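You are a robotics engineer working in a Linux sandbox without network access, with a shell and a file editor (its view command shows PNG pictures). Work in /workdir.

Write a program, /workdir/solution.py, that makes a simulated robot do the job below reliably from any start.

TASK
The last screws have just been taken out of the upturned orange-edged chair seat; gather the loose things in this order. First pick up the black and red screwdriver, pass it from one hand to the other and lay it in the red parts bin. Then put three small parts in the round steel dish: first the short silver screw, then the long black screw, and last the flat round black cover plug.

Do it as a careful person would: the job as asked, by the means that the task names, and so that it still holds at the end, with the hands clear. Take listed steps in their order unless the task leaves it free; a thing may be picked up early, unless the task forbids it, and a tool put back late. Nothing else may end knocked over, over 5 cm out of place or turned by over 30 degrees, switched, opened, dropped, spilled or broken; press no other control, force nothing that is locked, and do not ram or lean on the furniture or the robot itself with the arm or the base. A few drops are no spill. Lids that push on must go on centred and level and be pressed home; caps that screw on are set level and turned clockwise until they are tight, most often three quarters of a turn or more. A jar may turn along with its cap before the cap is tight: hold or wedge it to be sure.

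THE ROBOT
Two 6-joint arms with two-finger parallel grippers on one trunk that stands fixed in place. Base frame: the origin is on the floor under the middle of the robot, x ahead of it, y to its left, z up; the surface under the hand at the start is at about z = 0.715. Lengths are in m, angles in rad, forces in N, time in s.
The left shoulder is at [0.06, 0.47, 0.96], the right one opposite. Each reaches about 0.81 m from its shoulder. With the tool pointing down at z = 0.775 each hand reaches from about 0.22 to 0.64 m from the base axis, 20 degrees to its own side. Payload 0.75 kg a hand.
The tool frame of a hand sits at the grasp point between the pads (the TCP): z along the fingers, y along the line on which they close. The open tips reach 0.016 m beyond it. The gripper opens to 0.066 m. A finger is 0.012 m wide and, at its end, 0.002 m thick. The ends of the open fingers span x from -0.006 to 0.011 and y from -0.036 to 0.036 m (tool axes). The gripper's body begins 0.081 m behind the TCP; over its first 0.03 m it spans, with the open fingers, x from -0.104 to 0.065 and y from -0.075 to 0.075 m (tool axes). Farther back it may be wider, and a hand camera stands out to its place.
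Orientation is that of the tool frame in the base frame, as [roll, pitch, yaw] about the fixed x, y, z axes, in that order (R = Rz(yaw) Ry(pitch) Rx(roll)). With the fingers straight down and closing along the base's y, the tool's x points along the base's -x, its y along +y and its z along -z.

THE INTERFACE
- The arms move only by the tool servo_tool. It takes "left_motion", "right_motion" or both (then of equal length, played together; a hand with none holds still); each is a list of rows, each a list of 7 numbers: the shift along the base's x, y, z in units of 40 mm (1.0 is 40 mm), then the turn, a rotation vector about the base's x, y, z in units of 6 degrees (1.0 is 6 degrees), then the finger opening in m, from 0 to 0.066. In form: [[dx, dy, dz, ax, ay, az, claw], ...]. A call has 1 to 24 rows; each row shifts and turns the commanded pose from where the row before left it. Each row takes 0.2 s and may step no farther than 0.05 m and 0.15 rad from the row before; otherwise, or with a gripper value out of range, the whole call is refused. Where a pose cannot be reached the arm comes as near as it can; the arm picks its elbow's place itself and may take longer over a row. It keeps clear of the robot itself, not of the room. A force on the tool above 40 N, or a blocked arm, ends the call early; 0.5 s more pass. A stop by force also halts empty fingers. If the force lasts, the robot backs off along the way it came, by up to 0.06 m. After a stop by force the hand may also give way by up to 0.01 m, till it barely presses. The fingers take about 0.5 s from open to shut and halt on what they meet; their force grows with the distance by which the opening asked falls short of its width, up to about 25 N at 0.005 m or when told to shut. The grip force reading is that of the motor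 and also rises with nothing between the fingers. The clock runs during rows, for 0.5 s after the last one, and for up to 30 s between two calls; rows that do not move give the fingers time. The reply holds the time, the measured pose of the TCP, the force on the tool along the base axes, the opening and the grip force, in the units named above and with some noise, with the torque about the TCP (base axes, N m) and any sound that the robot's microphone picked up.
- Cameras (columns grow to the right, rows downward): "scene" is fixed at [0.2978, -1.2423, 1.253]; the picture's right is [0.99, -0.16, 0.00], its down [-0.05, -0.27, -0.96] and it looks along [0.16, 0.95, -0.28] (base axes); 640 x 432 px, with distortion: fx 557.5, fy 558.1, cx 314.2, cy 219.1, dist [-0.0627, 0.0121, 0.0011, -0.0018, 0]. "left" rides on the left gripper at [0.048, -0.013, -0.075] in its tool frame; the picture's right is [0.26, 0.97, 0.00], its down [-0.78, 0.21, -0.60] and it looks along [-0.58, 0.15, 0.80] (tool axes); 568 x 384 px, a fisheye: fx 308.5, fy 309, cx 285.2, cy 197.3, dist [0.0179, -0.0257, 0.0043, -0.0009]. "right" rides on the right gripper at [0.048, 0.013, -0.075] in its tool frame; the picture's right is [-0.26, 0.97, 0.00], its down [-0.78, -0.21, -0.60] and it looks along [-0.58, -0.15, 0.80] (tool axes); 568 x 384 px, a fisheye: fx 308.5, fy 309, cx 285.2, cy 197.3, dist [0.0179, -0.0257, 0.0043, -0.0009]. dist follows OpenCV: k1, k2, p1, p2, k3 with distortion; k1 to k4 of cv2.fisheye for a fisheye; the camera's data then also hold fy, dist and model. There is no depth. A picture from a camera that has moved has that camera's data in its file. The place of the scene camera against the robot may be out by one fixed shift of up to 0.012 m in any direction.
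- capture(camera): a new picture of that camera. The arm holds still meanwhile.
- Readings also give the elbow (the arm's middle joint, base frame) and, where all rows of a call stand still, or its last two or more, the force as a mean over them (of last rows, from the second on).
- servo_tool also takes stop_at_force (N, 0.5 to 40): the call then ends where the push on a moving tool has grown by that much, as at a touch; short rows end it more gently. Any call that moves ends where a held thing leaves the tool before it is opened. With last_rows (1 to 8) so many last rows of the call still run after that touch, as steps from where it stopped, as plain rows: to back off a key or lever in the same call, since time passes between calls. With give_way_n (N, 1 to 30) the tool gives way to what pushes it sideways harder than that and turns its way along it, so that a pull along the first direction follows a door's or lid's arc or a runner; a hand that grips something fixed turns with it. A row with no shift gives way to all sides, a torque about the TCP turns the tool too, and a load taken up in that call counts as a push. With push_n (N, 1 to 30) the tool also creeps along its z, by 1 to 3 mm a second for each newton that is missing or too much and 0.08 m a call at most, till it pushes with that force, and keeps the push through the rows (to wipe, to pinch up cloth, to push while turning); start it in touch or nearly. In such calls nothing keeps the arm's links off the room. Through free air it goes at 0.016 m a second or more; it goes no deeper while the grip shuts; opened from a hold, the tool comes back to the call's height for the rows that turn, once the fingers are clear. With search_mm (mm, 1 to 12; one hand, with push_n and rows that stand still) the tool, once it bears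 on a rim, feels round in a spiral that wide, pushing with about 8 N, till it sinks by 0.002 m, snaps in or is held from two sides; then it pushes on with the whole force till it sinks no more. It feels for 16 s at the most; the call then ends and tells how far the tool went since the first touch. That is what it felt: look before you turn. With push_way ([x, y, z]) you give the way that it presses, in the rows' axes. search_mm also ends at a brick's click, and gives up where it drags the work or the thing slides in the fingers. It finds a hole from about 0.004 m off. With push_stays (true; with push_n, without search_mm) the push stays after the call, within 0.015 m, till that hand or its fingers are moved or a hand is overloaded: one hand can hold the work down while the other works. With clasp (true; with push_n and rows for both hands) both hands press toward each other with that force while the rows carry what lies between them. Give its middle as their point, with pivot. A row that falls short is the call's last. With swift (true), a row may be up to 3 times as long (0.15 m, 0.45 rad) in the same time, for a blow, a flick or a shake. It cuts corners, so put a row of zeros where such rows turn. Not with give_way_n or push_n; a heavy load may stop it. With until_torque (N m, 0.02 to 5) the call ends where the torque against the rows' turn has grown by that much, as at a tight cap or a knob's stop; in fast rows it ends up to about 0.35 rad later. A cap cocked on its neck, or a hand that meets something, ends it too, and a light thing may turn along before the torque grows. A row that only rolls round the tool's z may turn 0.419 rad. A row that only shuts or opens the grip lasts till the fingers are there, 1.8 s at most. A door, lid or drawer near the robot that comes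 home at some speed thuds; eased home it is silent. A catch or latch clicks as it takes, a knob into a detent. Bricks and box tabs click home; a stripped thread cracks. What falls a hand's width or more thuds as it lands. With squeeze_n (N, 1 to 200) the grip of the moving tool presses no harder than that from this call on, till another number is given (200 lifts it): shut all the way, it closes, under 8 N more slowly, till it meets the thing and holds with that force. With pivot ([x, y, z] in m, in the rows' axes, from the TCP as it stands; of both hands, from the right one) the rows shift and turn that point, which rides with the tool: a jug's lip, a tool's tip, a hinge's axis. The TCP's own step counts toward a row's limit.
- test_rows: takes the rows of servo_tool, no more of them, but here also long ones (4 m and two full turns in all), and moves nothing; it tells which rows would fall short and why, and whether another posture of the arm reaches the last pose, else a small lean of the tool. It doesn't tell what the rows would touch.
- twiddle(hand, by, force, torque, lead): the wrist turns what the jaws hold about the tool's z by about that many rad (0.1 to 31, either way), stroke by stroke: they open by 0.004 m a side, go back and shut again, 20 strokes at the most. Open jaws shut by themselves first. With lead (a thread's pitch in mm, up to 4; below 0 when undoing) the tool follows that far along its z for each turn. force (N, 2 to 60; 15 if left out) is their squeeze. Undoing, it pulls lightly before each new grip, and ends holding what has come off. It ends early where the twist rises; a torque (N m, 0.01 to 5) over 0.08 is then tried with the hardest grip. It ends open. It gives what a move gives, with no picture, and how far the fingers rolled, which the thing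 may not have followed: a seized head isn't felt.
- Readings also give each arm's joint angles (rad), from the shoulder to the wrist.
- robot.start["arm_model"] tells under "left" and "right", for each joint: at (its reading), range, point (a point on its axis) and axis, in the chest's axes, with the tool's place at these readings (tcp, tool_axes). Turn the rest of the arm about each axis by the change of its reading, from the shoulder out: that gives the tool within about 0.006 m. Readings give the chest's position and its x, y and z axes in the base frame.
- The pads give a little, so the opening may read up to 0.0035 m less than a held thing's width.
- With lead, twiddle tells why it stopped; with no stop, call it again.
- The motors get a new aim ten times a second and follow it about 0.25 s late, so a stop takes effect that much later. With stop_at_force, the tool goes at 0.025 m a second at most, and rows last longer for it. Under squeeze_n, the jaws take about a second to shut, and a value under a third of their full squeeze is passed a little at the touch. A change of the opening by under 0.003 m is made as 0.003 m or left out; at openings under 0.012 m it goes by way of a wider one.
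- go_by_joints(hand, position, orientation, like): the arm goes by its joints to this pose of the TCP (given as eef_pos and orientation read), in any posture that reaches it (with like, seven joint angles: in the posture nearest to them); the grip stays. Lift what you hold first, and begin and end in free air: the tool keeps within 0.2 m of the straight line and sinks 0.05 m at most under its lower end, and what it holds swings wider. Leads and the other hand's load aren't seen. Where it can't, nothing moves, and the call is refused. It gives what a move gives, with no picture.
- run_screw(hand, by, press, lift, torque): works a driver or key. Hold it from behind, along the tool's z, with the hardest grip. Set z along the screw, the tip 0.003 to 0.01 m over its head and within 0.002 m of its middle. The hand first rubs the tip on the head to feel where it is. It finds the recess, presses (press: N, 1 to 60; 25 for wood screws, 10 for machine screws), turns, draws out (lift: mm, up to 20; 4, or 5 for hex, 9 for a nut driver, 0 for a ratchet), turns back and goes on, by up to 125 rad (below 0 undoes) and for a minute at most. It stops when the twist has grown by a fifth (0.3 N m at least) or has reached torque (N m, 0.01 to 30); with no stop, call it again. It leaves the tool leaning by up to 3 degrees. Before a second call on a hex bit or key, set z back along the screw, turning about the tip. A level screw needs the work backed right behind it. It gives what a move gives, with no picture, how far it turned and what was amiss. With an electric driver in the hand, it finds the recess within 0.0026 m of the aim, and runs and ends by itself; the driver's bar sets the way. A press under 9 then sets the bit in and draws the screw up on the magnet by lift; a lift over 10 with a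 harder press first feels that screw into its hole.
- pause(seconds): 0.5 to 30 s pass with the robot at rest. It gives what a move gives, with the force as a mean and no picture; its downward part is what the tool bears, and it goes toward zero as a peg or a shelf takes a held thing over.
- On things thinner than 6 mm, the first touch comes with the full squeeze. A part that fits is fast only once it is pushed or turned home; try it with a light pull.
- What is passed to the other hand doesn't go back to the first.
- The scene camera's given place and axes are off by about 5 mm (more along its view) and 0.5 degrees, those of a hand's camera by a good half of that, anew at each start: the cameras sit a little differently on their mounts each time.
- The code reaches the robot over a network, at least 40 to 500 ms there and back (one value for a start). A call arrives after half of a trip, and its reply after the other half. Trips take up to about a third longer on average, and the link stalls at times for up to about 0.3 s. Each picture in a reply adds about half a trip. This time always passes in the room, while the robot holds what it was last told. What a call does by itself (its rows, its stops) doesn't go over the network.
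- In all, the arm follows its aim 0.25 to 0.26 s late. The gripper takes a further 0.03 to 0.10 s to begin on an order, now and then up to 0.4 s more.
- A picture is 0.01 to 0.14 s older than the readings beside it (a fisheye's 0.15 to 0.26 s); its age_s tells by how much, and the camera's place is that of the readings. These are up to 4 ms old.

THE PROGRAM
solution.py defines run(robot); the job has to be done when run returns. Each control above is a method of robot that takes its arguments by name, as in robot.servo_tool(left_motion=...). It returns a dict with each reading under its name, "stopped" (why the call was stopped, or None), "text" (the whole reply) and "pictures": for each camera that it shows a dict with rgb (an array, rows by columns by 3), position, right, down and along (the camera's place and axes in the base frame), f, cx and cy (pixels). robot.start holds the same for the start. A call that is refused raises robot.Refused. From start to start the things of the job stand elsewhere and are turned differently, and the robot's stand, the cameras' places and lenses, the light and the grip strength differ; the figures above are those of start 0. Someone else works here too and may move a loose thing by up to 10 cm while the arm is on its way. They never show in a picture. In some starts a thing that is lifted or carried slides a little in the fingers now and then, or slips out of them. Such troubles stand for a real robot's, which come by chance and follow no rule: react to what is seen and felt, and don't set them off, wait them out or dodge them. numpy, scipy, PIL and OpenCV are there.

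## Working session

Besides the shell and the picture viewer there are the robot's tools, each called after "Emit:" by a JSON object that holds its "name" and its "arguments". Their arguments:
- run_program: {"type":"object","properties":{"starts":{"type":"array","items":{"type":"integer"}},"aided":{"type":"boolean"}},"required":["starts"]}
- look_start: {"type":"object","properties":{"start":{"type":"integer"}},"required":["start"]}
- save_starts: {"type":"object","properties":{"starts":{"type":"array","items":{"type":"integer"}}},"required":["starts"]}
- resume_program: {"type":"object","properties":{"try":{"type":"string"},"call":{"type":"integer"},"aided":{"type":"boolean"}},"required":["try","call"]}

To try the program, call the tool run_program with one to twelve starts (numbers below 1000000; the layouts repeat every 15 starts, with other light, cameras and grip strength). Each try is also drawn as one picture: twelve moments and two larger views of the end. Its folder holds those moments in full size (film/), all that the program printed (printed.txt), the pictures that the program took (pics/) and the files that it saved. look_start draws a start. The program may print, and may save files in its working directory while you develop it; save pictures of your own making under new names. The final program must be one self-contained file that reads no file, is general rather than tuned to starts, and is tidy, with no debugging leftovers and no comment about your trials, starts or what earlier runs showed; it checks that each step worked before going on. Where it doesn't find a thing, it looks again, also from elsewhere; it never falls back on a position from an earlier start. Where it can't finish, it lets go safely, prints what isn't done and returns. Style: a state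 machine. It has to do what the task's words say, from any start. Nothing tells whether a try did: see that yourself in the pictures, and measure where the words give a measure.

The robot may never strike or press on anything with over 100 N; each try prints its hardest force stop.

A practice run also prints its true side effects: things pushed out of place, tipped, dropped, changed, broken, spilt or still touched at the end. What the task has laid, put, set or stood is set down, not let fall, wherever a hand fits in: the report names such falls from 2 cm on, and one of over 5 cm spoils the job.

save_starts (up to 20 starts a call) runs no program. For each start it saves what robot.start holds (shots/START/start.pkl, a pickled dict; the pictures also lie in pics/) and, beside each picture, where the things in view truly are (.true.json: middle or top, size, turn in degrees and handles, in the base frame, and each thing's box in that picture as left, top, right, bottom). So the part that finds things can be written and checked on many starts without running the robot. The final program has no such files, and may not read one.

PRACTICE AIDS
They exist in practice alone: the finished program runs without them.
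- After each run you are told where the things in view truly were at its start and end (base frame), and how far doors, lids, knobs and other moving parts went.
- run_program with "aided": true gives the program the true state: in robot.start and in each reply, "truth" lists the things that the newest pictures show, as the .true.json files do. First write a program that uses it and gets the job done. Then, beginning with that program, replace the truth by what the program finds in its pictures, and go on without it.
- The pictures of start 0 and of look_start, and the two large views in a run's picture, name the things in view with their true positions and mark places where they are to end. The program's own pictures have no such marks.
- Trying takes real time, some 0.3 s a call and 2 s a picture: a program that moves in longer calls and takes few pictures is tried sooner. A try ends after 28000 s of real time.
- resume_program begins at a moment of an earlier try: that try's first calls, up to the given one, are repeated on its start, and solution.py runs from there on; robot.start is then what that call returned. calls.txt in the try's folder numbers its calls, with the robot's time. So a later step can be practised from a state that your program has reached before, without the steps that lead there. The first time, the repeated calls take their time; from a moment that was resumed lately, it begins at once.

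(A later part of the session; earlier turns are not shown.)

Emit:
{"name": "run_program", "arguments": {"starts": [1,5,6,9,12,3], "aided": true}}

```text
start 1: the program ran to its end; ended at 134 s after 87 calls; force stops 0; side effects: none; picture: runs/006_start1/film.png
truly, at the start (base frame, m): cross-head screwdriver middle [0.616, 0.259, 0.808], turned -172.0 degrees; parts bin middle [0.767, -0.244, 0.777], turned 22.0 degrees; short screw middle [0.45, 0.191, 0.802], turned -90.0 degrees; parts dish middle [0.299, -0.155, 0.727], turned 31.0 degrees; long screw middle [0.469, 0.071, 0.8], turned -90.0 degrees; cover plug middle [0.25, 0.011, 0.719], turned 92.0 degrees; front left wheel pair middle [0.4, 1.018, 0.964], turned to 0.0 degrees (shut 0.0, open 360.0); castor middle [0.423, 1.034, 0.965], turned -70.0 degrees; washer middle [0.35, -0.259, 0.716], turned -90.0 degrees; front right castor hole middle [0.637, 1.003, 0.981], turned to 0.0 degrees (shut 0.0, open 360.0); castor middle [0.343, 1.125, 0.965], turned -120.0 degrees; front right wheel pair middle [0.316, 1.132, 0.964], turned to 0.0 degrees (shut 0.0, open 360.0)
truly, at the end (base frame, m): cross-head screwdriver middle [0.616, 0.259, 0.808], turned -172.0 degrees; parts bin middle [0.767, -0.244, 0.777], turned 22.0 degrees; short screw middle [0.45, 0.191, 0.802], turned -90.0 degrees; parts dish middle [0.299, -0.155, 0.727], turned 31.0 degrees; long screw middle [0.469, 0.071, 0.8], turned -90.0 degrees; cover plug middle [0.25, 0.011, 0.719], turned 92.0 degrees; washer middle [0.35, -0.259, 0.716], turned -90.0 degrees; back left armrest hole middle [0.572, 0.363, 0.787], slid to -0.0 (shut 0.0, open 0.0); seat plate middle [0.645, -0.535, 0.746], turned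 -90.0 degrees; tilt tension knob middle [0.697, -0.535, 0.764], turned to 0.0 degrees (shut 0.0, open 720.0)
truly, parts that move: front left wheel pair turns from 0 (shut) to 360 (open) degrees: 0 at the start, 0 to 0 on the way, 0 at the end; front right castor hole turns from 0 (shut) to 360 (open) degrees: 0 at the start, 0 to 0 on the way, 0 at the end; front right wheel pair turns from 0 (shut) to 360 (open) degrees: 0 at the start, 0 to 0 on the way, 0 at the end; tilt tension knob turns from 0 (shut) to 720 (open) degrees: 0 at the start, 0 to 0 on the way, 0 at the end; front right plate hole slides from 0 (shut) to 0 (open) mm: -0 at the start, -0 to -0 on the way, -0 at the end; front left armrest hole slides from 0 (shut) to 0 (open) mm: -0 at the start, -0 to -0 on the way, -0 at the end; front right armrest hole slides from 0 (shut) to 0 (open) mm: -0 at the start, -0 to -0 on the way, -0 at the end; front left plate hole slides from 0 (shut) to 0 (open) mm: -0 at the start, -0 to -0 on the way, -0 at the end
right go [ 2.3 -1.9  1.5] [ 2.3 -1.9  1.5 13.6 10.8 -2.2]
left go [-1.7  1.2  3.9] [-1.7  1.2  3.9 12.3 -7.4 -3.8]
left go [-1.  -0.5 -4.1] [-2.7  0.7 -0.2 26.5  1.9 -0.4]
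left go [ 2.7 -0.4 -0.4] [ 0.   0.3 -0.6 15.8 -1.5  8.6]
left go [ 0.3  0.8 -3.9] [ 0.4  1.  -4.5 33.5 -3.1 -0.4]
left go [-1.6 -0.   4. ] [-1.3  1.1 -0.5  8.5  2.   6.9]
left go [ 1.6 -3.4 -1. ] [ 0.3 -2.3 -1.5  9.5  3.8 -5. ]
right go [-4.2 -0.1  1.9] [-1.9 -2.   3.4 12.3  4.3 -0.9]
right go [ 1.3  1.7 -2. ] [-0.6 -0.3  1.4  9.5 17.4 -5.3]
right go [ 0.4 -0.7 -3.7] [-0.2 -0.9 -2.3 -0.3 13.2  7.2]
right go [ 0.5 -2.6 -1. ] [ 0.4 -3.5 -3.4  0.9  3.7 -1.2]
right go [-2.6  2.4  3.9] [-2.3 -1.1  0.6  2.7 24.8 -5. ]
right go [-0.2 -1.9 -0.3] [-2.5 -3.   0.3 12.4 12.4  7.7]
right go [ 1.3  0.7 -2.4] [-1.2 -2.2 -2.1  1.1 28.5 -5.4]
  line [ 1.1 -0.1  8.3]
  line [-1.6  0.2  0.3]
  up [-1.4 -0.8 -7.7]
right go [ 3.  -0.1  3.3] [ 0.  -2.9  2.   6.6 12.8  3.6]
  line [-1.6  1.2  1.4]
  line [-1.3 -0.8 -2.3]
  line [-0.1 -0.2  2.5]
  line [ 0.4 -0.3 -2.7]
  up [ 1.4  0.6 -4.2]
right go [-0.3  0.9  2.1] [-1.4 -1.4 -1.1  5.2 17.8  5.9]
  line [-1.8 -1.6  7.8]
  line [-0.4  0.9  0.6]
  line [0.7 2.2 0.3]
  line [ 1.2  0.1 -0. ]
  up [-0.5 -1.8 -8.2]
right go [ 2.2  1.  -0.4] [ 0.1 -0.5 -1.1  2.5 12.8  6.7]
  line [-1.1 -1.9 -4.6]
  line [-0.5  0.7  5.1]
  line [-1.6  1.7  2.4]
  line [ 0.3 -0.8 -1.8]
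  up [ 2.5  1.8 10.3]
right go [ 2.4 -1.5 -7.6] [ 2.  -0.7  2.8 15.1 11.8 -1.1]
left go [-1.6  3.2  4.3] [-1.2  0.9  2.8 13.8 -5.1  1.7]
  line [ 0.2  0.6 -0.7]
  line [ 0.2  0.9 -2.9]
  line [-1.2  0.   2.3]
  line [ 0.1 -0.6 -1.4]
  up [ 0.2 -0.6 -3.8]
left go [-1.5 -0.8 -0.5] [-3.2  0.3 -4.2 17.  -3.7  2.4]
  line [1.1 0.5 7.4]
  line [ 0.3  0.8 -1.9]
  line [-0.8  1.   3. ]
  line [-0.4  0.  -1.2]
  up [ 0.3 -0.3 -8.6]
left go [ 3.  -1.3  5. ] [ 0.5  0.8 -0.5 12.7 -2.9  1.5]
  line [-1.4  0.1 -4.4]
  line [-0.3 -0.5 -0.2]
  line [-0.2 -0.7  6.9]
  line [-1.4 -0.2 -1.7]
  up [ 0.7 -0.7 -6.4]
left go [1.7 1.  8.2] [-0.  -0.3  1.8 10.   1.5 -2.4]

start 5: the program ran to its end; ended at 142 s after 96 calls; force stops 0; side effects: none; picture: runs/006_start5/film.png
truly, at the start (base frame, m): cross-head screwdriver middle [0.566, 0.157, 0.808], turned -172.0 degrees; parts bin middle [0.691, -0.323, 0.777], turned -39.0 degrees; short screw middle [0.4, 0.089, 0.802], turned -90.0 degrees; parts dish middle [0.345, -0.258, 0.727], turned 138.0 degrees; long screw middle [0.419, -0.031, 0.8], turned -90.0 degrees; cover plug middle [0.282, -0.014, 0.719], turned 44.0 degrees; front right armrest hole middle [0.358, -0.007, 0.787], slid to -0.0 (shut 0.0, open 0.0); washer middle [0.3, -0.361, 0.716], turned -90.0 degrees; chair seat middle [0.584, 0.099, 0.763], turned -90.0 degrees
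truly, at the end (base frame, m): cross-head screwdriver middle [0.566, 0.157, 0.808], turned -172.0 degrees; parts bin middle [0.691, -0.323, 0.777], turned -39.0 degrees; short screw middle [0.4, 0.089, 0.802], turned -90.0 degrees; parts dish middle [0.345, -0.258, 0.727], turned 138.0 degrees; long screw middle [0.419, -0.031, 0.8], turned -90.0 degrees; cover plug middle [0.282, -0.014, 0.719], turned 44.0 degrees; washer middle [0.3, -0.361, 0.716], turned -90.0 degrees
truly, parts that move: front right armrest hole slides from 0 (shut) to 0 (open) mm: -0 at the start, -0 to -0 on the way, -0 at the end; front left plate hole slides from 0 (shut) to 0 (open) mm: -0 at the start, -0 to -0 on the way, -0 at the end; front left armrest hole slides from 0 (shut) to 0 (open) mm: -0 at the start, -0 to -0 on the way, -0 at the end; front right plate hole slides from 0 (shut) to 0 (open) mm: -0 at the start, -0 to -0 on the way, -0 at the end; back right armrest hole slides from 0 (shut) to 0 (open) mm: -0 at the start, -0 to -0 on the way, -0 at the end; back left armrest hole slides from 0 (shut) to 0 (open) mm: -0 at the start, -0 to -0 on the way, -0 at the end; tilt tension knob turns from 0 (shut) to 720 (open) degrees: 0 at the start, 0 to 0 on the way, 0 at the end; front left wheel pair turns from 0 (shut) to 360 (open) degrees: 0 at the start, 0 to 0 on the way, 0 at the end
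right go [-0.4  1.7 -0.6] [-0.4  1.7 -0.6  8.3  1.8 -1. ]
left go [-0.2  0.2  7.7] [ -0.3   0.2   7.7 -16.2   8.    7.5]
left go [-2.4  0.9 -1.4] [ -2.7   1.1   6.3 -13.3  -5.9  -3.8]
left go [0.7 0.9 0.5] [ -2.    2.    6.8 -17.3  12.1  -0.3]
left go [ 0.8 -0.  -2.7] [-1.1  2.   4.1 -4.1 -4.2 -1. ]
left go [0.4 0.6 2.6] [-0.8  2.6  6.7 -9.  30.9 -3.6]
left go [ 0.7 -1.7 -0.1] [ -0.1   0.9   6.6 -25.2   5.3  -5.1]
right go [-1.5 -2.8  1.3] [-1.9 -1.1  0.7  8.9 -4.7  1.9]
right go [ 1.5 -1.1 -0.4] [-0.4 -2.2  0.3  4.8 13.3 -5.3]
right go [-0.3  2.  -1.5] [-0.7 -0.2 -1.2  3.1  1.3  2.9]
right go [ 1.1  0.5 -2.1] [ 0.5  0.4 -3.2 -3.1 -5.2 -0.6]
right go [-1.5  0.4  3.3] [-1.1  0.7  0.   5.8 14.7 -5.7]
right go [-1.7 -2.1  0. ] [-2.8 -1.4  0.1  8.4  5.9 -2.7]
right go [ 1.8  0.5 -0.2] [-1.  -0.9 -0.1 10.4 12.5 -5.9]
  line [-0.1 -0.2  5.4]
  line [-1.3 -1.2 -0.9]
  up [-1.5 -0.6 -7.3]
right go [3.5 0.3 3.4] [-0.2 -2.5  0.4  4.7  1.4  3.3]
  line [-2.4 -0.   3.2]
  line [-0.5 -1.8 -1.4]
  line [1.7 1.1 8.4]
  line [-0.4  2.4  4.9]
  up [ -1.8  -3.3 -20.5]
right go [1.1 3.1 7.4] [-2.3 -0.4  2.3  4.2  4.9 -2.1]
  line [1.9 0.1 4.7]
  line [-1.3 -1.9 -1.4]
  line [1.5 1.2 0.8]
  line [ 0.6  0.6 -0.1]
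  up [-4.3 -3.1 -7.7]
right go [ 2.8  1.4 -0.4] [-1.  -2.  -1.9  4.8  6.5 -8.8]
  line [ 0.  -1.5 -1.8]
  line [-0.7  0.7 -1.5]
  line [-1.1  1.   5.7]
  line [-1.  -0.  -1.3]
  up [ 1.6 -1.1 -6.7]
right go [3.  1.4 4.3] [ 1.  -1.3 -3.2  2.8  9.3 -0.4]
  line [-0.8 -0.5  1.1]
  line [-0.7  0.  -0.2]
  line [-0.8  0.9  2.7]
  line [-0.3  0.1 -1.1]
  up [ 0.8 -2.1 -7.9]
right go [ 0.   4.7 11.2] [-0.7  2.   2.5 11.6 -3.   1.9]
left go [-0.5  0.4 -1.6] [-0.6  1.3  5.  -7.3 20.8 -2.8]
  line [-1.4  0.7 -1.6]
  line [-0.2  0.  -1. ]
  line [-0.3  0.7  4.2]
  line [-0.7  0.7 -1.3]
  up [ 0.5 -1.5 -2.9]
left go [ 1.  -0.3  2.2] [ -1.6   1.5   4.6 -11.5  18.7  -7.1]
  line [-0.2  0.7  3.8]
  line [-0.6  0.9 -1.3]
  line [ 0.4 -0.3  1.4]
  line [-1.5  0.2 -1.2]
  up [ 0.3 -0.3 -3.6]
left go [ 0.7 -1.7  2.6] [ -2.4   0.9   6.3 -12.9  14.3  -1. ]
  line [-1.5  0.9 -1.7]
  line [ 0.5 -0.8  1.5]
  line [-0.1  0.5  0.8]
  line [-0.5  0.6 -0.9]
  up [ 1.7 -0.7 -4.9]
left go [-0.2 -0.7  6.8] [ -2.4   0.6   7.9 -20.4   6.8  -2.1]

start 6: the program ran to its end; ended at 143 s after 78 calls; force stops 0; side effects: none; picture: runs/006_start6/film.png
truly, at the start (base frame, m): cross-head screwdriver middle [0.716, 0.268, 0.808], turned -172.0 degrees; parts bin middle [0.713, -0.304, 0.777], turned -89.0 degrees; short screw middle [0.55, 0.2, 0.802], turned -90.0 degrees; parts dish middle [0.467, -0.162, 0.727], turned 168.0 degrees; long screw middle [0.569, 0.08, 0.8], turned -90.0 degrees; cover plug middle [0.313, -0.102, 0.719], turned 15.0 degrees; front left wheel pair middle [0.4, 0.918, 0.964], turned to 0.0 degrees (shut 0.0, open 360.0); castor middle [0.423, 0.934, 0.965], turned -70.0 degrees; castor middle [0.343, 1.025, 0.965], turned -120.0 degrees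; front right wheel pair middle [0.316, 1.032, 0.964], turned to 0.0 degrees (shut 0.0, open 360.0); front right castor hole middle [0.637, 0.903, 0.981], turned to 0.0 degrees (shut 0.0, open 360.0); washer middle [0.45, -0.25, 0.716], turned -90.0 degrees
truly, at the end (base frame, m): cross-head screwdriver middle [0.716, 0.268, 0.808], turned -172.0 degrees; parts bin middle [0.713, -0.304, 0.777], turned -89.0 degrees; parts dish middle [0.467, -0.162, 0.727], turned 168.0 degrees; long screw middle [0.569, 0.08, 0.8], turned -90.0 degrees; cover plug middle [0.274, -0.142, 0.719], turned 15.0 degrees; washer middle [0.45, -0.25, 0.716], turned -90.0 degrees; back left armrest hole middle [0.672, 0.372, 0.787], slid to -0.0 (shut 0.0, open 0.0)
truly, parts that move: front left wheel pair turns from 0 (shut) to 360 (open) degrees: 0 at the start, 0 to 0 on the way, 0 at the end; front right wheel pair turns from 0 (shut) to 360 (open) degrees: 0 at the start, 0 to 0 on the way, 0 at the end; front right castor hole turns from 0 (shut) to 360 (open) degrees: 0 at the start, 0 to 0 on the way, 0 at the end; front right armrest hole slides from 0 (shut) to 0 (open) mm: -0 at the start, -0 to -0 on the way, -0 at the end; front left armrest hole slides from 0 (shut) to 0 (open) mm: -0 at the start, -0 to -0 on the way, -0 at the end; tilt tension knob turns from 0 (shut) to 720 (open) degrees: 0 at the start, 0 to 0 on the way, 0 at the end; front right plate hole slides from 0 (shut) to 0 (open) mm: -0 at the start, -0 to -0 on the way, -0 at the end; front left plate hole slides from 0 (shut) to 0 (open) mm: -0 at the start, -0 to -0 on the way, -0 at the end
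right go [0.9 1.5 1.2] [ 0.9  1.5  1.2 10.7  5.3 -5.2]
left go [-0.3  1.6  6.8] [ -0.3   1.6   6.8  10.6 -12.2  -3.9]
left go [ 1.7  1.5 -6.6] [ 1.4  3.1  0.2 20.6 -1.7 -6.5]
left go [-2.2 -0.6 -0.7] [-0.8  2.5 -0.5 11.4 -0.2 11.2]
left go [ 1.8  0.8 -2.4] [ 1.   3.2 -2.9 31.2  0.1 -1.9]
left go [-2.  -2.3  0.7] [-1.   0.9 -2.2 10.   3.8  3.8]
left go [ 1.7 -0.8  3.4] [ 0.7  0.2  1.2  8.5  4.1 -5.8]
right go [-3.6 -2.4 -0.2] [-2.7 -0.9  1.  14.5 -2.1  1.7]
right go [ 1.5 -0.2 -1. ] [-1.2 -1.1 -0.   6.8 22.6 -5.9]
right go [-0.1  0.1 -0.5] [-1.3 -1.  -0.5  4.1 14.7  8.8]
right go [-1.4 -1.5  1.1] [-2.7 -2.6  0.5  6.7  2.7 -1. ]
right go [ 1.1  3.5 -0.4] [ -1.6   1.    0.2   6.5  19.4 -10.2]
right go [-0.2 -1.   1.2] [-1.8 -0.1  1.4 10.4 11.8  4.9]
right go [ 1.1 -4.2 -1.6] [-0.6 -4.3 -0.2  7.8  8.6 -2.3]
  line [-1.5  2.1  4.7]
  line [-1.7 -0.9 -2.1]
  up [ 1.1 -1.2 -5.9]
right go [0.8 2.6 4.2] [-1.8 -1.6  0.7  7.  11.3  1.2]
  line [-1.8 -0.1  4.7]
  line [-0.4 -1.8 -2.3]
  line [1.7 0.6 1.7]
  line [-0.6 -2.2 -2.6]
  up [ 0.6  1.2 -5. ]
right go [1.9 1.5 6.4] [-0.5 -2.4  3.7 12.1 13.1 -5.3]
  line [-2.4 -1.7  0.7]
  line [-1.6  0.2 -0.5]
  line [-1.2  0.8  0.3]
  line [1.2 1.7 0. ]
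  up [ 1.4 -0.8 -5.8]
right go [2.3 1.8 2.3] [-0.7 -0.3  0.7 12.2  6.2  3.3]
left go [-0.6  2.  -3.5] [ 0.1  2.1 -2.3 11.7 -4.8  4.6]
  line [-0.7 -0.7  2.5]
  line [-0.2 -0.3  0.4]
  line [ 0.2  0.4 -0.8]
  line [ 0.   0.7 -2.7]
  up [-2.9 -0.8 -5. ]
left go [ 3.3 -2.1  0.5] [ 0.  -0.8 -7.3 11.4 -2.3 -0.2]
  line [-0.9  1.2  0.3]
  line [0.8 0.2 2.9]
  line [-0.6  0.1  5.2]
  line [-1.4  0.4  0.7]
  up [-0.1 -0.4 -8.2]
left go [ 1.8 -1.4  0.5] [-0.2 -0.8 -5.9 10.5  4.1  4. ]
  line [-1.5  1.3 -0.5]
  line [ 1.3 -0.9  4.8]
  line [-1.7 -0.1  0.2]
  line [-0.6  1.4 -2. ]
  up [-0.2 -0.4 -5. ]
left go [ 5.1 -1.  10.1] [ 2.4 -0.6  1.7 15.9  1.4  1.4]

start 9: the program ran to its end; ended at 141 s after 97 calls; force stops 0; side effects: none; picture: runs/006_start9/film.png
truly, at the start (base frame, m): cross-head screwdriver middle [0.616, 0.071, 0.808], turned -172.0 degrees; parts bin middle [0.603, -0.369, 0.777], turned 163.0 degrees; short screw middle [0.45, 0.003, 0.802], turned -90.0 degrees; parts dish middle [0.4, -0.338, 0.727], turned -59.0 degrees; long screw middle [0.469, -0.117, 0.8], turned -90.0 degrees; cover plug middle [0.284, -0.248, 0.719], turned 73.0 degrees; front left wheel pair middle [0.4, 0.918, 0.964], turned to 0.0 degrees (shut 0.0, open 360.0); castor middle [0.423, 0.934, 0.965], turned -70.0 degrees; front right castor hole middle [0.637, 0.903, 0.981], turned to 0.0 degrees (shut 0.0, open 360.0)
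truly, at the end (base frame, m): cross-head screwdriver middle [0.616, 0.071, 0.808], turned -172.0 degrees; parts bin middle [0.603, -0.369, 0.777], turned 163.0 degrees; short screw middle [0.45, 0.003, 0.802], turned -90.0 degrees; parts dish middle [0.397, -0.252, 0.727], turned -56.0 degrees; long screw middle [0.469, -0.117, 0.8], turned -90.0 degrees; cover plug middle [0.284, -0.248, 0.719], turned 73.0 degrees; washer middle [0.35, -0.447, 0.716], turned -90.0 degrees
truly, parts that move: front left wheel pair turns from 0 (shut) to 360 (open) degrees: 0 at the start, 0 to 0 on the way, 0 at the end; front right castor hole turns from 0 (shut) to 360 (open) degrees: 0 at the start, 0 to 0 on the way, 0 at the end; front left plate hole slides from 0 (shut) to 0 (open) mm: -0 at the start, -0 to -0 on the way, -0 at the end; front left armrest hole slides from 0 (shut) to 0 (open) mm: -0 at the start, -0 to -0 on the way, -0 at the end; front right plate hole slides from 0 (shut) to 0 (open) mm: -0 at the start, -0 to -0 on the way, -0 at the end; back left armrest hole slides from 0 (shut) to 0 (open) mm: -0 at the start, -0 to -0 on the way, -0 at the end; front right armrest hole slides from 0 (shut) to 0 (open) mm: -0 at the start, -0 to -0 on the way, -0 at the end; tilt tension knob turns from 0 (shut) to 720 (open) degrees: 0 at the start, 0 to 0 on the way, 0 at the end
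right go [-2.  -0.6  0.4] [-2.  -0.6  0.4  7.8 -7.4 -5.4]
left go [-1.5  2.3  2.5] [ -1.5   2.3   2.5   6.7 -11.6  -2.3]
left go [-0.6  0.5 -0.9] [-2.1  2.8  1.6 15.7 -1.3 -3.3]
left go [ 2.6  1.3 -1.3] [ 0.5  4.1  0.3  7.4 -2.6  7.1]
left go [ 1.  -3.6 -4. ] [ 1.6  0.4 -3.6 21.1 -4.3 -6.6]
left go [-2.4 -0.   0.9] [-0.8  0.4 -2.7  0.5  2.8  0.1]
left go [ 1.8 -0.1  2.3] [ 0.9  0.3 -0.4  4.1  2.2 -4.4]
right go [ 0.  -0.6 -2.4] [-2.  -1.2 -2.   2.8  2.9  5.4]
right go [-0.2 -1.4 -0.9] [-2.2 -2.6 -2.9  5.6 11.7 -1.8]
right go [ 0.5  0.2 -2.6] [-1.7 -2.4 -5.5 -5.1 13.1  7.7]
right go [ 3.1  0.1 -0.5] [ 1.4 -2.3 -6.  -8.   0.3  5. ]
right go [-3.3  4.4  1.7] [-1.9  2.1 -4.2 -3.5 15.1 -7.5]
right go [-4.5 -0.9  1.7] [-6.4  1.2 -2.5  7.   0.4  6.4]
right go [ 2.6 -5.2 -2.5] [-3.7 -4.  -5.   3.2  8.5 -6.8]
  line [1.1 3.4 7.7]
  line [-0.3  1.3 -0.4]
  up [-2.4 -2.3 -6.8]
right go [ 4.1 -0.2 -0.1] [-1.1 -1.7 -4.7 -2.4 10.5 -3.4]
  line [-1.3  0.1  7.4]
  line [-0.5 -1.7 -2.1]
  line [0.5 0.7 1.1]
  line [-0.5  0.2 -0.9]
  up [-0.5  0.8 -6. ]
right go [-0.3 -0.1  3.1] [-3.6 -1.7 -2.1  9.6 16.1 -1.6]
  line [1.5 2.4 3.9]
  line [-2.7 -0.1 -1.3]
  line [ 0.1 -2.1 -0.1]
  line [ 0.5 -0.3 -0.1]
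  up [-0.8  1.  -5.9]
right go [ 3.2 -0.4  1.6] [-1.7 -1.2 -4.1  3.3  7.9 -1.7]
  line [-1.5 -0.6  0.1]
  line [ 0.  -0.8 -0.9]
  line [1.3 0.6 3.4]
  line [-0.1 -0.7 -0.8]
  up [-2.3  2.  -7.7]
right go [ 2.2 -3.2  4.9] [-1.9 -3.7 -5.1  1.3 12.  -9.5]
  line [-1.4  1.1 -0. ]
  line [ 0.3  0.6 -0.5]
  line [ 0.3 -0.3 -3.4]
  line [ 0.1 -0.9  1.2]
  up [1.4 1.4 1.7]
right go [-0.8  3.   4.8] [-2.1  1.1 -1.3  6.6  9.6 -0.2]
left go [-4.2  2.9 -6.9] [-3.2  3.2 -7.3 10.9 -5.5  3.7]
  line [ 1.5 -0.4  1.4]
  line [ 1.9 -2.8  2.9]
  line [-0.3  0.1  0.7]
  line [-0.6 -0.   0.1]
  up [ 0.5  2.1 -6.1]
left go [-1.4 -1.4  0.6] [-1.6  0.7 -7.6  9.4 -2.4  3.2]
  line [1.3 0.4 8.7]
  line [ 0.5  1.3 -1.4]
  line [-0.2  0.2  1.9]
  line [ 0.9 -1.3 -2.2]
  up [-2.5  2.4 -8.5]
left go [-0.1 -5.2 16.2] [ -1.8  -1.5   7.    0.5 -10.9   2.2]
  line [-0.9  1.  -8.7]
  line [ 0.8  1.  -3.2]
  line [-0.3  1.3  2.6]
  line [-1.  -0.  -2.1]
  up [ 1.9 -1.2 -0.9]
left go [ 0.6 -0.1  2.4] [-0.7  0.4 -2.8  4.8 -3.   3. ]

start 12: the program ran to its end; ended at 128 s after 87 calls; force stops 0; side effects: none; picture: runs/006_start12/film.png
truly, at the start (base frame, m): cross-head screwdriver middle [0.534, 0.268, 0.808], turned -172.0 degrees; parts bin middle [0.602, -0.271, 0.777], turned -171.0 degrees; short screw middle [0.368, 0.2, 0.802], turned -90.0 degrees; parts dish middle [0.39, -0.213, 0.727], turned -55.0 degrees; long screw middle [0.387, 0.08, 0.8], turned -90.0 degrees; cover plug middle [0.229, 0.05, 0.719], turned 177.0 degrees; washer middle [0.268, -0.25, 0.716], turned -90.0 degrees; chair seat middle [0.552, 0.21, 0.763], turned -90.0 degrees
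truly, at the end (base frame, m): cross-head screwdriver middle [0.534, 0.268, 0.808], turned -172.0 degrees; parts bin middle [0.602, -0.271, 0.777], turned -171.0 degrees; short screw middle [0.368, 0.2, 0.802], turned -90.0 degrees; parts dish middle [0.39, -0.213, 0.727], turned -55.0 degrees; long screw middle [0.387, 0.08, 0.8], turned -90.0 degrees; cover plug middle [0.229, 0.05, 0.719], turned 177.0 degrees; back left armrest hole middle [0.49, 0.372, 0.787], slid to -0.0 (shut 0.0, open 0.0); washer middle [0.268, -0.25, 0.716], turned -90.0 degrees; chair seat middle [0.552, 0.21, 0.763], turned -90.0 degrees; seat plate middle [0.595, -0.635, 0.746], turned -90.0 degrees
truly, parts that move: tilt tension knob turns from 0 (shut) to 720 (open) degrees: 0 at the start, 0 to 0 on the way, 0 at the end; front right armrest hole slides from 0 (shut) to 0 (open) mm: -0 at the start, -0 to -0 on the way, -0 at the end; front left plate hole slides from 0 (shut) to 0 (open) mm: -0 at the start, -0 to -0 on the way, -0 at the end; front right plate hole slides from 0 (shut) to 0 (open) mm: -0 at the start, -0 to -0 on the way, -0 at the end; front left armrest hole slides from 0 (shut) to 0 (open) mm: -0 at the start, -0 to -0 on the way, -0 at the end; back right armrest hole slides from 0 (shut) to 0 (open) mm: -0 at the start, -0 to -0 on the way, -0 at the end; back left armrest hole slides from 0 (shut) to 0 (open) mm: -0 at the start, -0 to -0 on the way, -0 at the end; swivel seat turns from 0 (shut) to 360 (open) degrees: 0 at the start, 0 to 0 on the way, 0 at the end
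right go [-0.5  1.   0.4] [-0.5  1.   0.4 10.   3.2  0.4]
left go [ 0.5 -0.1  1.4] [ 0.5 -0.1  1.4 -8.1  2.8  8.4]
left go [-3.2  2.9  0.9] [-2.7  2.8  2.3 -4.4  2.1 -1.2]
left go [-0.8 -0.8 -3.6] [ -3.5   2.   -1.3 -14.9  14.7   2.6]
left go [ 5.  -2.3  0.6] [ 1.5 -0.3 -0.6  0.3 -1.7 -0.2]
left go [-3.1  1.   2. ] [-1.6  0.7  1.4 -2.2 28.2  2. ]
left go [ 2.5 -1.   1.7] [  0.9  -0.3   3.1 -17.1   4.5  -3.6]
right go [-1.3 -2.   1.2] [-1.8 -1.   1.6 11.7 -0.3  2.9]
right go [-0.3  0.2 -1.4] [-2.1 -0.8  0.2  7.4 14.1 -3.7]
right go [ 2.5 -0.3 -6.1] [ 0.4 -1.1 -5.9  0.2 11.8  4.1]
right go [0.4 0.6 5.5] [ 0.7 -0.7 -0.4  5.  -4.9  8.5]
right go [-2.4  0.9  1.8] [-1.7  0.2  1.4  8.9 15.4 -9.5]
right go [ 0.4 -1.9  0.9] [-1.3 -1.7  2.3 10.7  3.5  4.2]
right go [ 0.3 -1.2 -2.5] [-1.  -2.9 -0.2  6.3 11.4 -1.7]
  line [-2.4  1.8  5.6]
  line [-1.1 -2.  -1.4]
  up [ 2.2 -1.2 -4.8]
right go [0.8 3.  0.2] [-1.4 -1.2 -0.6  8.4  6.9  0.7]
  line [-1.3 -1.3  3. ]
  line [ 1.9 -1.6 -1.8]
  line [0.6 0.7 2.1]
  line [-0.   0.6  1.7]
  up [ -2.5   1.6 -10.2]
right go [-0.8 -1.4  9.1] [-3.4 -2.3  3.3  0.7 15.6  5.1]
  line [2.3 1.8 1.7]
  line [-0.6  1.  -0.5]
  line [-1.8 -0.6  1.7]
  line [-0.8 -0.7 -1.6]
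  up [-1.2 -2.7 -4.3]
right go [ 3.   0.3 -2.2] [-2.5 -3.2 -2.  -5.5 17.   0.5]
  line [ 1.6  0.5 -0. ]
  line [-0.2 -1.1 -1.2]
  line [-0.7 -0.2  2.1]
  line [-0.9  0.  -1.6]
  up [-0.   1.8 -2.7]
right go [2.1 4.  8. ] [-0.6  1.9  2.6  8.9  3.8  5.9]
left go [-3.2  4.3 -3. ] [-2.3  4.   0.1 -8.1 15.7  5.1]
  line [ 0.8 -2.   4.3]
  line [-0.8 -0.1 -1.2]
  line [ 1.1 -1.3  1.1]
  line [-0.1  1.6 -4.7]
  up [-0.3  1.4 -3. ]
left go [ 0.1 -0.9  4.2] [-1.4  2.6  0.7 -9.8 23.6  6.9]
  line [-0.5  0.2  7. ]
  line [-1.2  1.2 -2.6]
  line [ 1.4 -1.7  1.2]
  line [ 1.  -1.1 -0.5]
  up [-2.6  2.5 -7.3]
left go [ 0.7 -0.1  3.8] [ -2.4   3.4   2.2 -13.4   2.   -3.9]
  line [ 2.7 -1.1  1. ]
  line [ 1.7 -0.9 -0.2]
  line [-1.6  0.9  1.5]
  line [-1.2  0.2 -0.4]
  up [-1.  -1.6 -8.4]
left go [2.2 2.  4.4] [  0.6   2.8   0.2 -16.    8.3  -1.2]

start 3: the program ran to its end; ended at 145 s after 87 calls; force stops 0; side effects: none; picture: runs/006_start3/film.png
truly, at the start (base frame, m): cross-head screwdriver middle [0.616, 0.212, 0.808], turned -172.0 degrees; parts bin middle [0.679, -0.298, 0.777], turned 31.0 degrees; short screw middle [0.45, 0.144, 0.802], turned -90.0 degrees; parts dish middle [0.423, -0.173, 0.727], turned 117.0 degrees; long screw middle [0.469, 0.024, 0.8], turned -90.0 degrees; cover plug middle [0.338, -0.055, 0.719], turned -173.0 degrees; front left wheel pair middle [0.4, 0.918, 0.964], turned to 0.0 degrees (shut 0.0, open 360.0); castor middle [0.423, 0.933, 0.965], turned -70.0 degrees; front right castor hole middle [0.637, 0.903, 0.981], turned to 0.0 degrees (shut 0.0, open 360.0); castor middle [0.343, 1.025, 0.965], turned -120.0 degrees; front right wheel pair middle [0.316, 1.032, 0.964], turned to 0.0 degrees (shut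 0.0, open 360.0); washer middle [0.35, -0.306, 0.716], turned -90.0 degrees
truly, at the end (base frame, m): cross-head screwdriver middle [0.616, 0.212, 0.808], turned -172.0 degrees; parts bin middle [0.679, -0.298, 0.777], turned 31.0 degrees; short screw middle [0.45, 0.144, 0.802], turned -90.0 degrees; parts dish middle [0.423, -0.173, 0.727], turned 117.0 degrees; long screw middle [0.469, 0.024, 0.8], turned -90.0 degrees; cover plug middle [0.338, -0.055, 0.719], turned -173.0 degrees; washer middle [0.35, -0.306, 0.716], turned -90.0 degrees; back left armrest hole middle [0.572, 0.316, 0.787], slid to -0.0 (shut 0.0, open 0.0)
truly, parts that move: front left wheel pair turns from 0 (shut) to 360 (open) degrees: 0 at the start, 0 to 0 on the way, 0 at the end; front right castor hole turns from 0 (shut) to 360 (open) degrees: 0 at the start, 0 to 0 on the way, 0 at the end; front right wheel pair turns from 0 (shut) to 360 (open) degrees: 0 at the start, 0 to 0 on the way, 0 at the end; front left armrest hole slides from 0 (shut) to 0 (open) mm: -0 at the start, -0 to -0 on the way, -0 at the end; front right plate hole slides from 0 (shut) to 0 (open) mm: -0 at the start, -0 to -0 on the way, -0 at the end; front right armrest hole slides from 0 (shut) to 0 (open) mm: -0 at the start, -0 to -0 on the way, -0 at the end; back right armrest hole slides from 0 (shut) to 0 (open) mm: -0 at the start, -0 to -0 on the way, -0 at the end; front left plate hole slides from 0 (shut) to 0 (open) mm: -0 at the start, -0 to -0 on the way, -0 at the end
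right go [-2.1  0.2  0.7] [-2.1  0.2  0.7  4.3  8.3 -7.2]
left go [-1.3 -0.4  2.1] [ -1.3  -0.4   2.1   8.5 -12.9  -4.8]
left go [ 0.2  0.7 -0.6] [-1.1  0.3  1.5 17.5 -2.6 -6.8]
left go [ 1.7 -0.3 -0.4] [ 0.6  0.   1.1  3.5 -9.8  9.4]
left go [-0.7  0.3 -4.2] [-0.   0.2 -3.1 26.  -6.4 -5.5]
left go [-2.2  0.8  1.5] [-2.2  1.  -1.7  7.2 -0.5  5.6]
left go [ 2.3 -2.6  3.9] [ 0.  -1.5  2.3  6.6 -0.4 -7.9]
right go [ 0.1 -1.8 -1.5] [-2.  -1.6 -0.8  6.2 -0.2 -1.4]
right go [-2.3 -0.4  1.1] [-4.3 -2.   0.3 13.1 14.1 -0.3]
right go [ 0.3  0.6 -4.9] [-4.  -1.4 -4.6 -9.4 11.1  2.8]
right go [ 2.9 -0.3  0.6] [-1.1 -1.7 -4.  -2.9 -4.7  3.2]
right go [-1.6  0.3  0.8] [-2.7 -1.4 -3.2  1.6 17.3 -7.1]
right go [0.4 0.4 2.5] [-2.4 -1.  -0.7  8.   4.4  1.4]
right go [-0.3 -0.7 -1.9] [-2.6 -1.7 -2.6  2.3 15.6 -1.5]
  line [-0.5  0.8  7. ]
  line [-0.1 -1.1 -2.2]
  up [ 0.3 -2.1 -7.4]
right go [1.4 2.8 4.4] [-1.4 -1.2 -0.9  4.9 11.7 -8.2]
  line [-3.1 -2.9  3.9]
  line [-0.5 -0.6 -1.6]
  line [0.3 0.7 0.3]
  line [ 1.4  0.6 -1. ]
  up [ 1.6  1.2 -3.5]
right go [-0.8  2.6  0.6] [-2.4  0.5 -2.1  1.1 11.3  0.7]
  line [-0.5 -1.   5.8]
  line [-1.5 -0.3 -0.2]
  line [0.1 0.9 1.1]
  line [-0.5 -2.3 -0.3]
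  up [ 1.7 -1.5 -7.9]
right go [-0.4  0.7  2.1] [-3.4 -3.  -1.5  4.6  6.6 -0.8]
  line [-0.9 -0.  -0.2]
  line [ 0.6 -0.7 -0.4]
  line [1.7 2.  0.6]
  line [-0.2 -0.6 -5.9]
  up [0.2 0.3 1.3]
right go [1.  1.8 3.8] [-0.9 -0.  -2.3  7.8  7.1 -3.2]
left go [-3.3  4.1 -3.7] [-3.2  2.5 -1.4  8.4 -3.4  5.4]
  line [ 1.8 -2.3  3. ]
  line [-0.4 -0.7 -1.1]
  line [-1.6  0.1  0.3]
  line [-0.2  2.2 -2.4]
  up [ 1.4  0.2 -6.5]
left go [ 0.4 -1.3  2.8] [-1.7  0.6 -5.3 15.2  1.2 -4. ]
  line [0.6 1.  8.1]
  line [-0.2  0.6 -1.2]
  line [ 0.2 -0.3  0.8]
  line [-0.4  0.  -0.6]
  up [-3.4  0.3 -7.4]
left go [ 4.2 -3.7  4.2] [-0.5 -1.7 -1.4  6.6 -2.7  0.3]
  line [-2.5  1.9 -3.9]
  line [0.1 0.2 3. ]
  line [0.  0.4 3.3]
  line [-0.8  0.6 -3.7]
  up [ 1.6 -0.7 -4.2]
left go [ 0.5 -2.3  8.9] [-1.4 -1.6  1.9 12.4 -1.4  0.3]
```

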